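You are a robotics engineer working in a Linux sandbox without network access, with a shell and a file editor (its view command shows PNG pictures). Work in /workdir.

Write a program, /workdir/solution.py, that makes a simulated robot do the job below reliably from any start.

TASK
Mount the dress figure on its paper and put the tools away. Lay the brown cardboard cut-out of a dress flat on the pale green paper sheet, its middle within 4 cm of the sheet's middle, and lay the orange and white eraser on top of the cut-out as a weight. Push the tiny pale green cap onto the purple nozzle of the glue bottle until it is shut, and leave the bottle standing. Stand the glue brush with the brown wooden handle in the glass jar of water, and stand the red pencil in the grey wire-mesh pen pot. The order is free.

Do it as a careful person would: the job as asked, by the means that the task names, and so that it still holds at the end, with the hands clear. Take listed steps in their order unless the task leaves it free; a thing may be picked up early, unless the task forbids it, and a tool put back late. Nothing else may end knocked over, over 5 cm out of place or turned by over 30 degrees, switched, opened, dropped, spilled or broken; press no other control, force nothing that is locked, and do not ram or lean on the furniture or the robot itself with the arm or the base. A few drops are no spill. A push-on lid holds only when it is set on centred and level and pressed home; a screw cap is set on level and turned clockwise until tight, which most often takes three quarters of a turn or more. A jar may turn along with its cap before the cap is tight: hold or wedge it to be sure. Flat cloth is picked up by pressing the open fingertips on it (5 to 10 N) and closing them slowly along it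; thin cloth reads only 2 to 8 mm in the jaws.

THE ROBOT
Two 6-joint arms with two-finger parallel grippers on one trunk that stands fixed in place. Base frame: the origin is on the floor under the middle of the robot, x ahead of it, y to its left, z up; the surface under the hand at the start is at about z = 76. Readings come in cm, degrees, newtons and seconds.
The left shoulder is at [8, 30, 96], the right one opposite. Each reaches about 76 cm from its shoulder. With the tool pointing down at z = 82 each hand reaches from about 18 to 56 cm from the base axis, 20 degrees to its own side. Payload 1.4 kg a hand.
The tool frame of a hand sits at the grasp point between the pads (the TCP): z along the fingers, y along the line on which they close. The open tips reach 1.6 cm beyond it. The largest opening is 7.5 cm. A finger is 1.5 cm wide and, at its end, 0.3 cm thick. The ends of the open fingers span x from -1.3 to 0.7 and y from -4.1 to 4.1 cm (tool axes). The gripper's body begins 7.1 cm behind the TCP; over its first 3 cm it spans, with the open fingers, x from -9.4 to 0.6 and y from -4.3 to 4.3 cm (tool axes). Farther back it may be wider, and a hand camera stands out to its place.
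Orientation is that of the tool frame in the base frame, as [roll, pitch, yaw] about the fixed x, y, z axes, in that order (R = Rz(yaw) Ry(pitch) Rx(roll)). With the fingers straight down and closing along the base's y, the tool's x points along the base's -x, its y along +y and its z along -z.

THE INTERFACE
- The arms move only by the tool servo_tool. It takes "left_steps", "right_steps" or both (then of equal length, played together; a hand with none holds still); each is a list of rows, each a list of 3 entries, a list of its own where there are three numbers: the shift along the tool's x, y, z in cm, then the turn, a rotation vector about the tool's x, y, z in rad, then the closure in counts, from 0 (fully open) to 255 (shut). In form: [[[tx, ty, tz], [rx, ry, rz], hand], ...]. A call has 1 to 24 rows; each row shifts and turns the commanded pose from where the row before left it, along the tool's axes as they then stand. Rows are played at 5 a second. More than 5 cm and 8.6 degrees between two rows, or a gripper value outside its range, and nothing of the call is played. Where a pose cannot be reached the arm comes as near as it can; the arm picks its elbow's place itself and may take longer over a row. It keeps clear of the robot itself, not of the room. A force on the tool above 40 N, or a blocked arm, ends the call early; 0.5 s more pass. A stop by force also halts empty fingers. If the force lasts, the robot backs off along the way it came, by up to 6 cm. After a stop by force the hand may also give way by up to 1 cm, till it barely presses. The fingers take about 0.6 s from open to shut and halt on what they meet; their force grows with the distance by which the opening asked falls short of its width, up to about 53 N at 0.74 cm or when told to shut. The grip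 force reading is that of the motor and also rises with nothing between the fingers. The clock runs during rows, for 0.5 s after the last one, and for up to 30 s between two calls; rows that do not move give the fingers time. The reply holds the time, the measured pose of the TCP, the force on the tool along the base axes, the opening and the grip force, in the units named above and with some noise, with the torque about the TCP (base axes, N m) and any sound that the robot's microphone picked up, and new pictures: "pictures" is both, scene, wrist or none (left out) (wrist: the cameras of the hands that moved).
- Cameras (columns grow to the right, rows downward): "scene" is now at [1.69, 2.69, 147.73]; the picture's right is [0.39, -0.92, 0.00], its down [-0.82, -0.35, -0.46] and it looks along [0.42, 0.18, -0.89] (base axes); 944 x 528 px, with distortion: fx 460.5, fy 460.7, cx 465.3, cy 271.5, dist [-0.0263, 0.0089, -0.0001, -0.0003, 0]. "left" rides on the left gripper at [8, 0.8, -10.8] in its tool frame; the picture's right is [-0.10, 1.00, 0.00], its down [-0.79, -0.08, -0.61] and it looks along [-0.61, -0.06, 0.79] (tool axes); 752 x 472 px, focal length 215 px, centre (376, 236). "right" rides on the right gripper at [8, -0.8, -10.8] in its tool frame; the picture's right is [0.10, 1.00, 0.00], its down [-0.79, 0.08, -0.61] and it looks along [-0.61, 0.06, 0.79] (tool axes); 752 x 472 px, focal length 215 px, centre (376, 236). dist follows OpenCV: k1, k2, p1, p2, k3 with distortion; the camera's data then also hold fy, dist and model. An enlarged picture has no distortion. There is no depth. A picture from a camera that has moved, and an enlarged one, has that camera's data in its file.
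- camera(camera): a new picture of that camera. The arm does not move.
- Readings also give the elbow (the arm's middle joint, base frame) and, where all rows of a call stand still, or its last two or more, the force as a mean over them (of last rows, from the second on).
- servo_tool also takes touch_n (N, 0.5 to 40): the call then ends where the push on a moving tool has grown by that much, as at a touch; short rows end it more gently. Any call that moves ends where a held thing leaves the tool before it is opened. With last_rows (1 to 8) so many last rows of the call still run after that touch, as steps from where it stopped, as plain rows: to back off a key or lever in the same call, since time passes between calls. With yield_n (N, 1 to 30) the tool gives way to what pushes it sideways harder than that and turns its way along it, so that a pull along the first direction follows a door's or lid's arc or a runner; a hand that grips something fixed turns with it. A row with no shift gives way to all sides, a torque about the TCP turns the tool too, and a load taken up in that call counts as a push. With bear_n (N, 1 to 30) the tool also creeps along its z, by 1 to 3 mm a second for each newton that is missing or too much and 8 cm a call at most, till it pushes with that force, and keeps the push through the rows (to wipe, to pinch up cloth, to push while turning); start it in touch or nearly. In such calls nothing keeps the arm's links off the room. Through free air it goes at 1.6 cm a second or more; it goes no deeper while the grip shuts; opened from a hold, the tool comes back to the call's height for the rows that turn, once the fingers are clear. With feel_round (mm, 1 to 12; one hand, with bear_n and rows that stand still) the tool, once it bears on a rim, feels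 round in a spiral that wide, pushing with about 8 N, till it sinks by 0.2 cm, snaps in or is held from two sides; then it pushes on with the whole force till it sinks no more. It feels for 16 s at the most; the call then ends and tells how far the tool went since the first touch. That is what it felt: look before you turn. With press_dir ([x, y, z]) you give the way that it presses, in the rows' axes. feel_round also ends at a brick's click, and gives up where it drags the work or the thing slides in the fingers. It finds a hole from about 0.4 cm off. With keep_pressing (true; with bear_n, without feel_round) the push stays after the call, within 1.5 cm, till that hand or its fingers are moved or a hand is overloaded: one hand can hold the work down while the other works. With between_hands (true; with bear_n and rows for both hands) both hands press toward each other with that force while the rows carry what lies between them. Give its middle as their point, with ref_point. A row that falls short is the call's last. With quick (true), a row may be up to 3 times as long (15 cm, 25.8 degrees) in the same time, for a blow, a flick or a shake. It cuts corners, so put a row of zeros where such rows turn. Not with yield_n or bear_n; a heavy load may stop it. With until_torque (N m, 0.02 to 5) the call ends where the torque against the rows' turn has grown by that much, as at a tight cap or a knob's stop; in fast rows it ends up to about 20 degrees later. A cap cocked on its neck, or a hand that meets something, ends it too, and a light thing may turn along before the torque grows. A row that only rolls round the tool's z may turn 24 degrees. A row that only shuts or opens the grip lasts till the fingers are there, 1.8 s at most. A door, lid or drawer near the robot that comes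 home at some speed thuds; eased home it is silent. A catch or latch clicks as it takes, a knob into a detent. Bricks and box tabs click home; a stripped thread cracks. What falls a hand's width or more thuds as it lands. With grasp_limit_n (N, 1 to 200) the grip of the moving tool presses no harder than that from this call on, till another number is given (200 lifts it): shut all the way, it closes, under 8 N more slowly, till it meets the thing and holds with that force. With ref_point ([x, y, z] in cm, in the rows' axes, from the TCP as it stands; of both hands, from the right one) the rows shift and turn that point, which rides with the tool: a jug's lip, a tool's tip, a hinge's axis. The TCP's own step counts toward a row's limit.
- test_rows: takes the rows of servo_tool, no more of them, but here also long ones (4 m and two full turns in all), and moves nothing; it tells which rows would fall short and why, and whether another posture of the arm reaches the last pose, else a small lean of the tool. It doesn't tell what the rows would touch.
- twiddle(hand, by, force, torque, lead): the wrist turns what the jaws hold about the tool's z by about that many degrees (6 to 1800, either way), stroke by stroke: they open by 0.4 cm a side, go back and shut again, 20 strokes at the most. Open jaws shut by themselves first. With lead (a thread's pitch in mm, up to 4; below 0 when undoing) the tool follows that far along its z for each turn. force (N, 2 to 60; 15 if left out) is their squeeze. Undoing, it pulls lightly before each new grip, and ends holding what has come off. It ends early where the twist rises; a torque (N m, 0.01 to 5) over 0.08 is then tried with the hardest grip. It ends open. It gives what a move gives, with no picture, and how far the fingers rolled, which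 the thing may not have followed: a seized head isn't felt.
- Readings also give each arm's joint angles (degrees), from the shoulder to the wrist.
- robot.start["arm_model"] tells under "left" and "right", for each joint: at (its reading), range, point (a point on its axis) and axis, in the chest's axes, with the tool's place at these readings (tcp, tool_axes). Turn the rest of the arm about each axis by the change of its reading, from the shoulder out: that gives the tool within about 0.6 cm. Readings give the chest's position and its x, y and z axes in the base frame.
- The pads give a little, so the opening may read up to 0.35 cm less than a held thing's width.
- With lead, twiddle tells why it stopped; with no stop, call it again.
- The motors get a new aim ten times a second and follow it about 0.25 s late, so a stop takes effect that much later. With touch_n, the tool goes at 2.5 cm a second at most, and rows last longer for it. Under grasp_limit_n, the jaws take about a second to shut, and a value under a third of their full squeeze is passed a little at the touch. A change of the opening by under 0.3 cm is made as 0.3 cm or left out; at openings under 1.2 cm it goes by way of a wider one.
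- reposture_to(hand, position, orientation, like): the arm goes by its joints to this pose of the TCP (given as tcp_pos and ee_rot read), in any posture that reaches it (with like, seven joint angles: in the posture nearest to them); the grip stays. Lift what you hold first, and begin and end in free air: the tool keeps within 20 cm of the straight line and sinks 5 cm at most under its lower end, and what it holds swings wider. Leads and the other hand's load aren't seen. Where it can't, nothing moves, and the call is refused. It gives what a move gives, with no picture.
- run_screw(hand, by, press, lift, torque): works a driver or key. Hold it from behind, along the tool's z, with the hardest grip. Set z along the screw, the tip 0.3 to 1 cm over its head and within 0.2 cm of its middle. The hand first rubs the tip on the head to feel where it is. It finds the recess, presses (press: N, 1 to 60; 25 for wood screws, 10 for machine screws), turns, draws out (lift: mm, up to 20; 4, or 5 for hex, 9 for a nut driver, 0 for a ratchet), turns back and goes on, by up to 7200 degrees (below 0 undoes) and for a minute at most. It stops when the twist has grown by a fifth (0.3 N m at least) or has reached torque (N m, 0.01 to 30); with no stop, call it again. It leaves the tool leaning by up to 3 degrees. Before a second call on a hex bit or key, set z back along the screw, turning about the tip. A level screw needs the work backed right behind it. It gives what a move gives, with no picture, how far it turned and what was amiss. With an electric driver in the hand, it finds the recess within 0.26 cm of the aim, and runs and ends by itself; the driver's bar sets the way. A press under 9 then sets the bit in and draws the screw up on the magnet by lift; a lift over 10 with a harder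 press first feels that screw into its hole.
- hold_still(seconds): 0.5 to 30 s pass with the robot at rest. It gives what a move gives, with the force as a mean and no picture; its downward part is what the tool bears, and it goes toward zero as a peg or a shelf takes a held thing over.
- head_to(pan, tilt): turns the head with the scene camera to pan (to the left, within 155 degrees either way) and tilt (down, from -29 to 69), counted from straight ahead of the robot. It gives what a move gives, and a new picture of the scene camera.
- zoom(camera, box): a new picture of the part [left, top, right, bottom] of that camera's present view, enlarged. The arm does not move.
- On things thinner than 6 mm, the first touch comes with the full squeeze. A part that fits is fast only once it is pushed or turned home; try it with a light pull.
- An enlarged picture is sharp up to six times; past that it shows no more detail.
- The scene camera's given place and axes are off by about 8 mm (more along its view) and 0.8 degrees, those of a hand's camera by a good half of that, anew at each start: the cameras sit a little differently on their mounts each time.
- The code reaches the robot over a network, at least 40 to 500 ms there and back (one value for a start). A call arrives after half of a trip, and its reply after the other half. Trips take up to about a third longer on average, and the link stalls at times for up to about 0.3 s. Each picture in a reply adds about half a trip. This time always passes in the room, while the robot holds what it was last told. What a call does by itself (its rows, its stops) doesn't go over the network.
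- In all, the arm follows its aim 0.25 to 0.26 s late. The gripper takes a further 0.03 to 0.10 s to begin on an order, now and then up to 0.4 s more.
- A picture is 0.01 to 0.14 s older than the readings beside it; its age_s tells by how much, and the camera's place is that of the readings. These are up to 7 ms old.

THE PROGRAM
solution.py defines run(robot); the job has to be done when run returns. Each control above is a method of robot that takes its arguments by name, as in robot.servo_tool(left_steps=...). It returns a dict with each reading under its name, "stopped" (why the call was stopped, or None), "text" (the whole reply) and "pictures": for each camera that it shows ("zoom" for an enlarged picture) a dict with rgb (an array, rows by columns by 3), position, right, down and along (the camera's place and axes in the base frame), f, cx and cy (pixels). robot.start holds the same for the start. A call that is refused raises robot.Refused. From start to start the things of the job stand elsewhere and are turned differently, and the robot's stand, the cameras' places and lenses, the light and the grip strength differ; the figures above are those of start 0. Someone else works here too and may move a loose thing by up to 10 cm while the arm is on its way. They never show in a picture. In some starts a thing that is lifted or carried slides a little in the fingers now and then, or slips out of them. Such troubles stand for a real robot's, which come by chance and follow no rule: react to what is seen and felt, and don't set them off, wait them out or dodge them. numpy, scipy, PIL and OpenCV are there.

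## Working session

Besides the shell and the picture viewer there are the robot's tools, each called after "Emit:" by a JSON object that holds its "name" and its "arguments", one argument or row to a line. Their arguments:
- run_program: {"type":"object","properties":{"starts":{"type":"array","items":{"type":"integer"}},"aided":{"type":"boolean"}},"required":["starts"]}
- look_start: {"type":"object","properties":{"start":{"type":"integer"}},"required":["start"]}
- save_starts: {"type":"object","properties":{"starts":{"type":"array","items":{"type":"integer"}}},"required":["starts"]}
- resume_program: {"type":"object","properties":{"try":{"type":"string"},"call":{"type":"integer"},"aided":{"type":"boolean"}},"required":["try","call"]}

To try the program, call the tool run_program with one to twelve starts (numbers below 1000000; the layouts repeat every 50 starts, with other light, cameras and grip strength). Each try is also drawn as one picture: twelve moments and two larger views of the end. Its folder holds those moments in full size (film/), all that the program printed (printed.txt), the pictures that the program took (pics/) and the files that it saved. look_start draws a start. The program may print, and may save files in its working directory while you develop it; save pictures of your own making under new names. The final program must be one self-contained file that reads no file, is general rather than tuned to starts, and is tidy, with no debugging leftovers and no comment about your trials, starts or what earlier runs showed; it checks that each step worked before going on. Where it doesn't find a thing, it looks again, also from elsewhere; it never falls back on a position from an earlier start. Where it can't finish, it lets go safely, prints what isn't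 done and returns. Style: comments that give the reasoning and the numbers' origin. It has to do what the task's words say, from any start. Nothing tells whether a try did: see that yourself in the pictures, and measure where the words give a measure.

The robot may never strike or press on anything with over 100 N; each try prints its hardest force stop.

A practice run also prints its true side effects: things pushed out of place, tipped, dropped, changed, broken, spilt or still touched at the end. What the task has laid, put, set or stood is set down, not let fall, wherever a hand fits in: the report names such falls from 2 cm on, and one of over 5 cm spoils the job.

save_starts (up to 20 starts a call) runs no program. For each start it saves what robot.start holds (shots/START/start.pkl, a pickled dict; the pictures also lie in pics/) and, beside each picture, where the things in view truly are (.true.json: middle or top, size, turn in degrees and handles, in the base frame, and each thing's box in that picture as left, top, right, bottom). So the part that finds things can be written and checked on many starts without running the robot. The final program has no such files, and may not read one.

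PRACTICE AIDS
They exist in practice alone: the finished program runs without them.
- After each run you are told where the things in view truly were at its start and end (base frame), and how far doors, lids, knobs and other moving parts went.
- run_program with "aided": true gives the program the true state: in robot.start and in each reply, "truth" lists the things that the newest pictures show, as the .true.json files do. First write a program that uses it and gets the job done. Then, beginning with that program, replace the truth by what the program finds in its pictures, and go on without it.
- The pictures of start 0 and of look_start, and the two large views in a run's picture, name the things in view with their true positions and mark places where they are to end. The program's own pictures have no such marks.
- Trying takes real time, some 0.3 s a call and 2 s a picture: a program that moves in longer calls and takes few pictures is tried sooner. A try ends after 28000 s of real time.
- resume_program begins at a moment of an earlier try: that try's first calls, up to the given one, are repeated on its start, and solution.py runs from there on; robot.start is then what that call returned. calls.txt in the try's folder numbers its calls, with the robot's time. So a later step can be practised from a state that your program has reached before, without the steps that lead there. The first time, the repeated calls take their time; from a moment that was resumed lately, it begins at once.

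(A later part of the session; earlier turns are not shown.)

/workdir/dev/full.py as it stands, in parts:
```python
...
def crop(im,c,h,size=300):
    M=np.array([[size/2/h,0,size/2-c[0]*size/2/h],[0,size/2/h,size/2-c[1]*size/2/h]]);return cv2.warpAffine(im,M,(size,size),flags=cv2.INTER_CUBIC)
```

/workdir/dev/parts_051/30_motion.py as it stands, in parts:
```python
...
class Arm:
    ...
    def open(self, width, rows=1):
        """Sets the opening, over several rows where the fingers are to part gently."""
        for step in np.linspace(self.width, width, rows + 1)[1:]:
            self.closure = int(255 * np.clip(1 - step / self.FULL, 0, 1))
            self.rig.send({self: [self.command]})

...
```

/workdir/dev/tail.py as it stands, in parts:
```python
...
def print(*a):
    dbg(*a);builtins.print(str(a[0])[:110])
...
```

View /workdir/dev/ends_052.png

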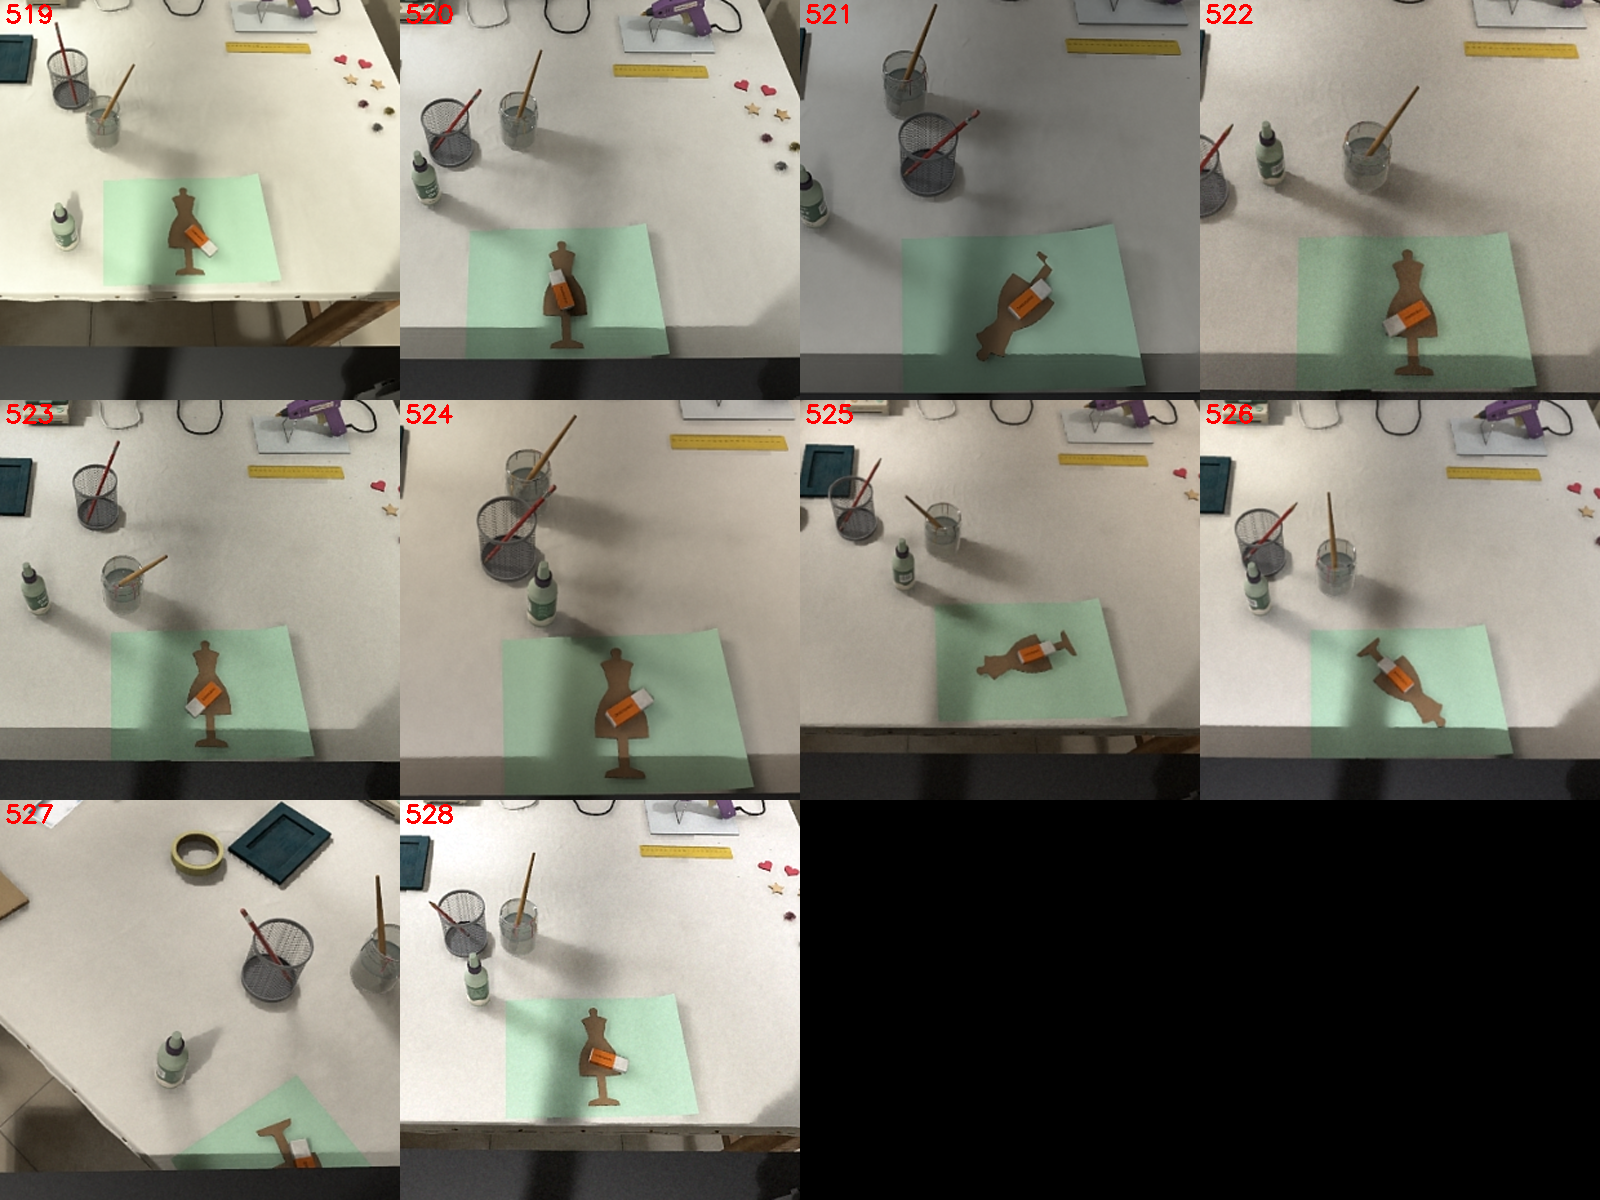

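View /workdir/runs/052_start527/film.png

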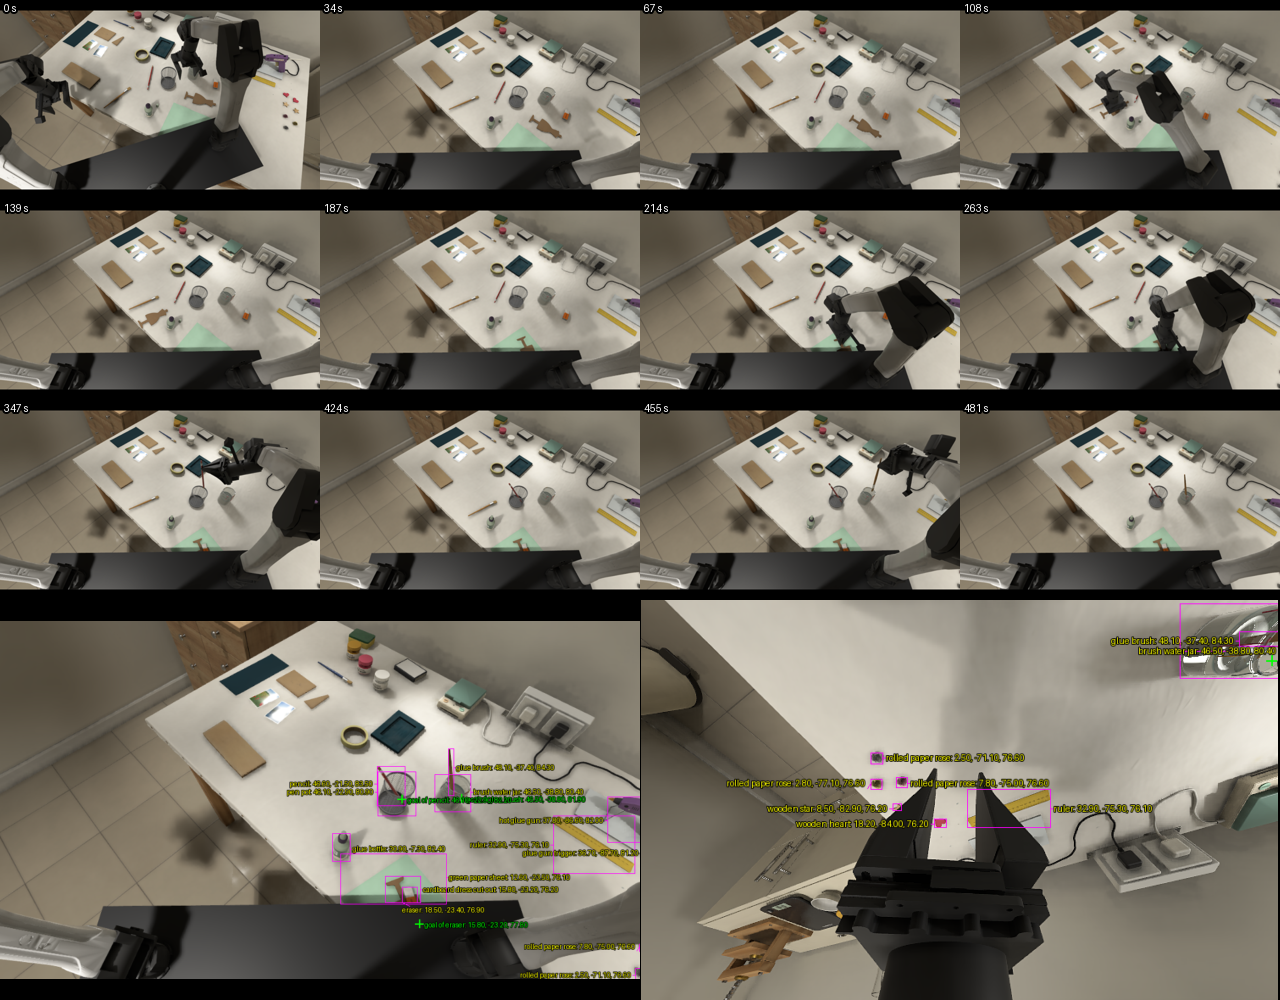

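```bash
cd /workdir; ls runs/052_start521 runs/052_start521/film runs/052_start521/pics; cat runs/052_start521/printed.txt; wc -l dev/parts/*.py
```

```text
runs/052_start521:
calls.txt
film
film.png
pics
printed.txt
solution.py

runs/052_start521/film:
00_0s.png
01_30s.png
02_52s.png
03_64s.png
04_85s.png
05_103s.png
06_126s.png
07_154s.png
08_187s.png
09_223s.png
10_263s.png
11_297s.png

runs/052_start521/pics:
000_left.json
000_left.png
000_right.json
000_right.png
000_scene.json
000_scene.png
003_left.json
003_left.png
004_right.json
004_right.png
007_left.json
007_left.png
008_right.json
008_right.png
012_left.json
012_left.png
013_right.json
013_right.png
015_left.json
015_left.png
016_right.json
016_right.png
019_left.json
019_left.png
020_right.json
020_right.png
023_scene.json
023_scene.png
032_right.json
032_right.png
033_scene.json
033_scene.png
037_scene.json
037_scene.png
042_right.json
042_right.png
053_scene.json
053_scene.png
056_scene.json
056_scene.png
065_scene.json
065_scene.png
069_right.json
069_right.png
070_zoom.json
070_zoom.png
079_right.json
079_right.png
082_scene.json
082_scene.png
090_scene.json
090_scene.png
095_left.json
095_left.png
096_zoom.json
096_zoom.png
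104_left.json
104_left.png
105_zoom.json
105_zoom.png
118_scene.json
118_scene.png
121_left.json
121_left.png
131_left.json
131_left.png
132_zoom.json
132_zoom.png
133_scene.json
133_scene.png
143_scene.json
143_scene.png
144_left.json
144_left.png
145_zoom.json
145_zoom.png
151_scene.json
151_scene.png
154_left.json
154_left.png
165_left.json
165_left.png
166_zoom.json
166_zoom.png
167_scene.json
167_scene.png
182_scene.json
182_scene.png
183_left.json
183_left.png
184_zoom.json
184_zoom.png
190_scene.json
190_scene.png
Looking again: the cut-out is not to be seen from above
Done: all five steps are checked.
   174 dev/parts/10_kin.py
   305 dev/parts/20_calib.py
   208 dev/parts/25_see.py
   158 dev/parts/28_body.py
   222 dev/parts/30_motion.py
   408 dev/parts/35_plan.py
   248 dev/parts/40_scout.py
   220 dev/parts/50_job.py
  1943 total
```

View /workdir/runs/052_start521/film.png

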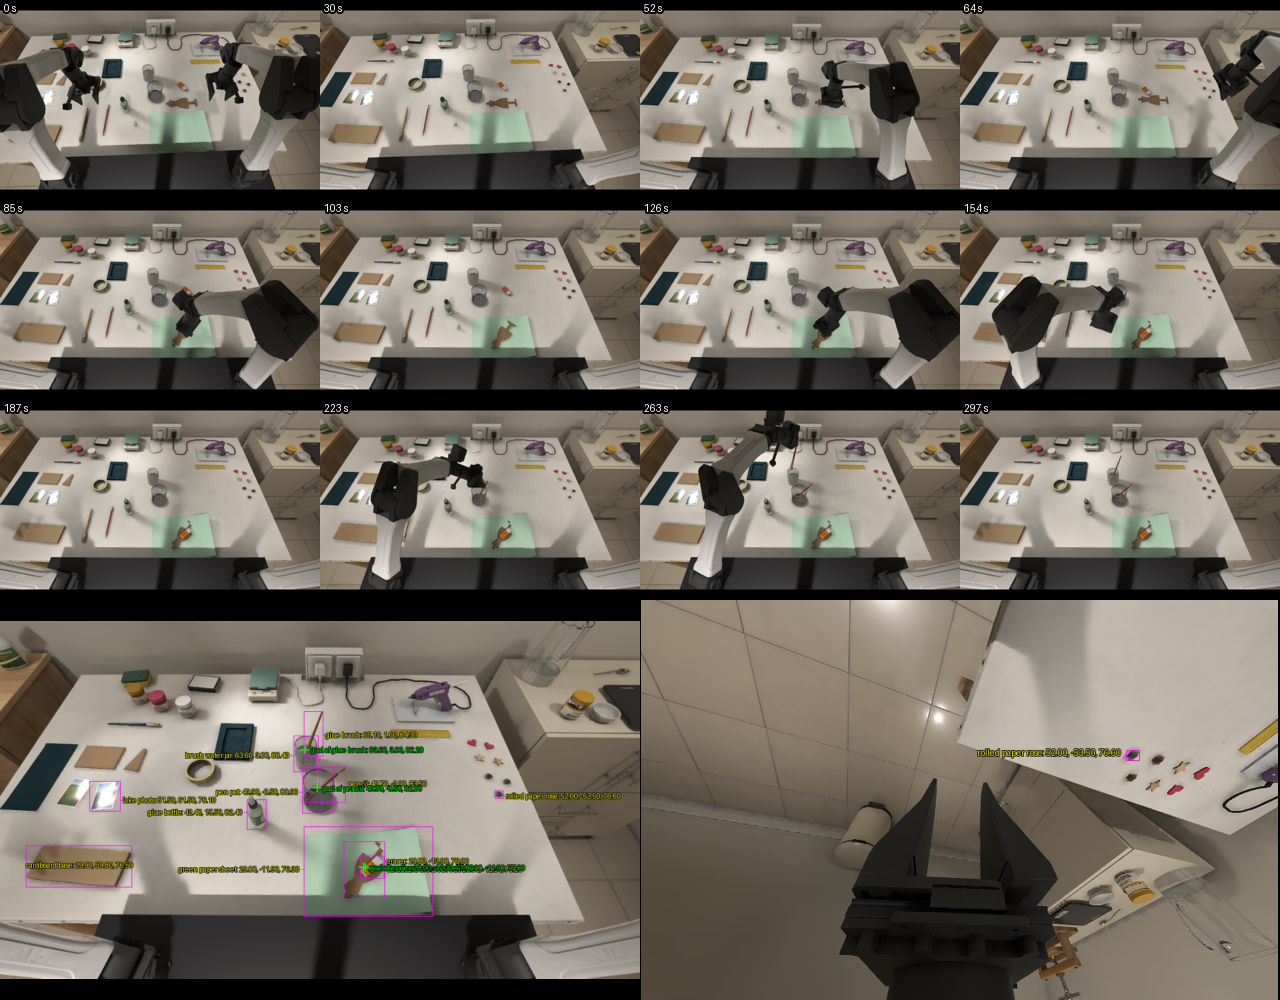

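```bash
cd /workdir; cat > /tmp/m.py <<'E'
from PIL import Image
import glob
r='runs/052_start521/'
ims=[]
for f in ['film/05_103s.png','film/06_126s.png','film/07_154s.png','film/11_297s.png']:
    im=Image.open(r+f); print(im.size)
    w,h=im.size
    ims.append(im.crop((int(w*.42),int(h*.5),int(w*.72),int(h*.85))).resize((640,420),Image.LANCZOS))
for f in ['pics/070_zoom.png','pics/079_right.png']:
    ims.append(Image.open(r+f).resize((640,420)))
M=Image.new('RGB',(1280,1260))
for i,im in enumerate(ims): M.paste(im,((i%2)*640,(i//2)*420))
M.save('/tmp/m521.png')
E
python3 /tmp/m.py; sed -n 40,95p runs/052_start521/calls.txt | cut -c1-200
```

```text
(640, 400)
(640, 400)
(640, 400)
(640, 400)
40 84.4 s servo_tool
41 84.5 s camera
42 86.5 s servo_tool
43 87.9 s servo_tool
44 88.0 s camera
45 89.2 s servo_tool
46 90.2 s servo_tool
47 92.0 s servo_tool
48 93.8 s servo_tool
49 98.5 s servo_tool
50 102.9 s servo_tool
51 103.0 s camera
52 104.3 s servo_tool
53 109.9 s servo_tool
54 110.0 s camera
55 110.1 s zoom
56 111.6 s servo_tool
57 113.4 s servo_tool
58 114.6 s servo_tool
59 118.4 s servo_tool
60 120.2 s servo_tool
61 126.0 s servo_tool
62 126.1 s camera
63 128.0 s servo_tool
64 129.6 s servo_tool
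65 129.7 s camera
66 130.8 s servo_tool
67 131.8 s servo_tool
68 133.6 s servo_tool
69 135.4 s servo_tool
70 139.9 s servo_tool
71 144.1 s servo_tool
72 144.2 s camera
73 145.5 s servo_tool
74 149.7 s servo_tool
75 153.5 s servo_tool
76 153.6 s camera
77 153.8 s zoom
78 155.2 s servo_tool
79 157.0 s servo_tool
80 158.2 s servo_tool
81 160.4 s servo_tool
82 162.2 s servo_tool
83 165.9 s servo_tool
84 165.9 s camera
85 166.1 s zoom
86 167.6 s servo_tool
87 170.2 s servo_tool
88 172.8 s servo_tool
89 174.2 s servo_tool
90 175.0 s servo_tool
91 175.8 s servo_tool
92 177.6 s servo_tool
93 179.2 s servo_tool
94 183.1 s servo_tool
95 186.9 s servo_tool
```

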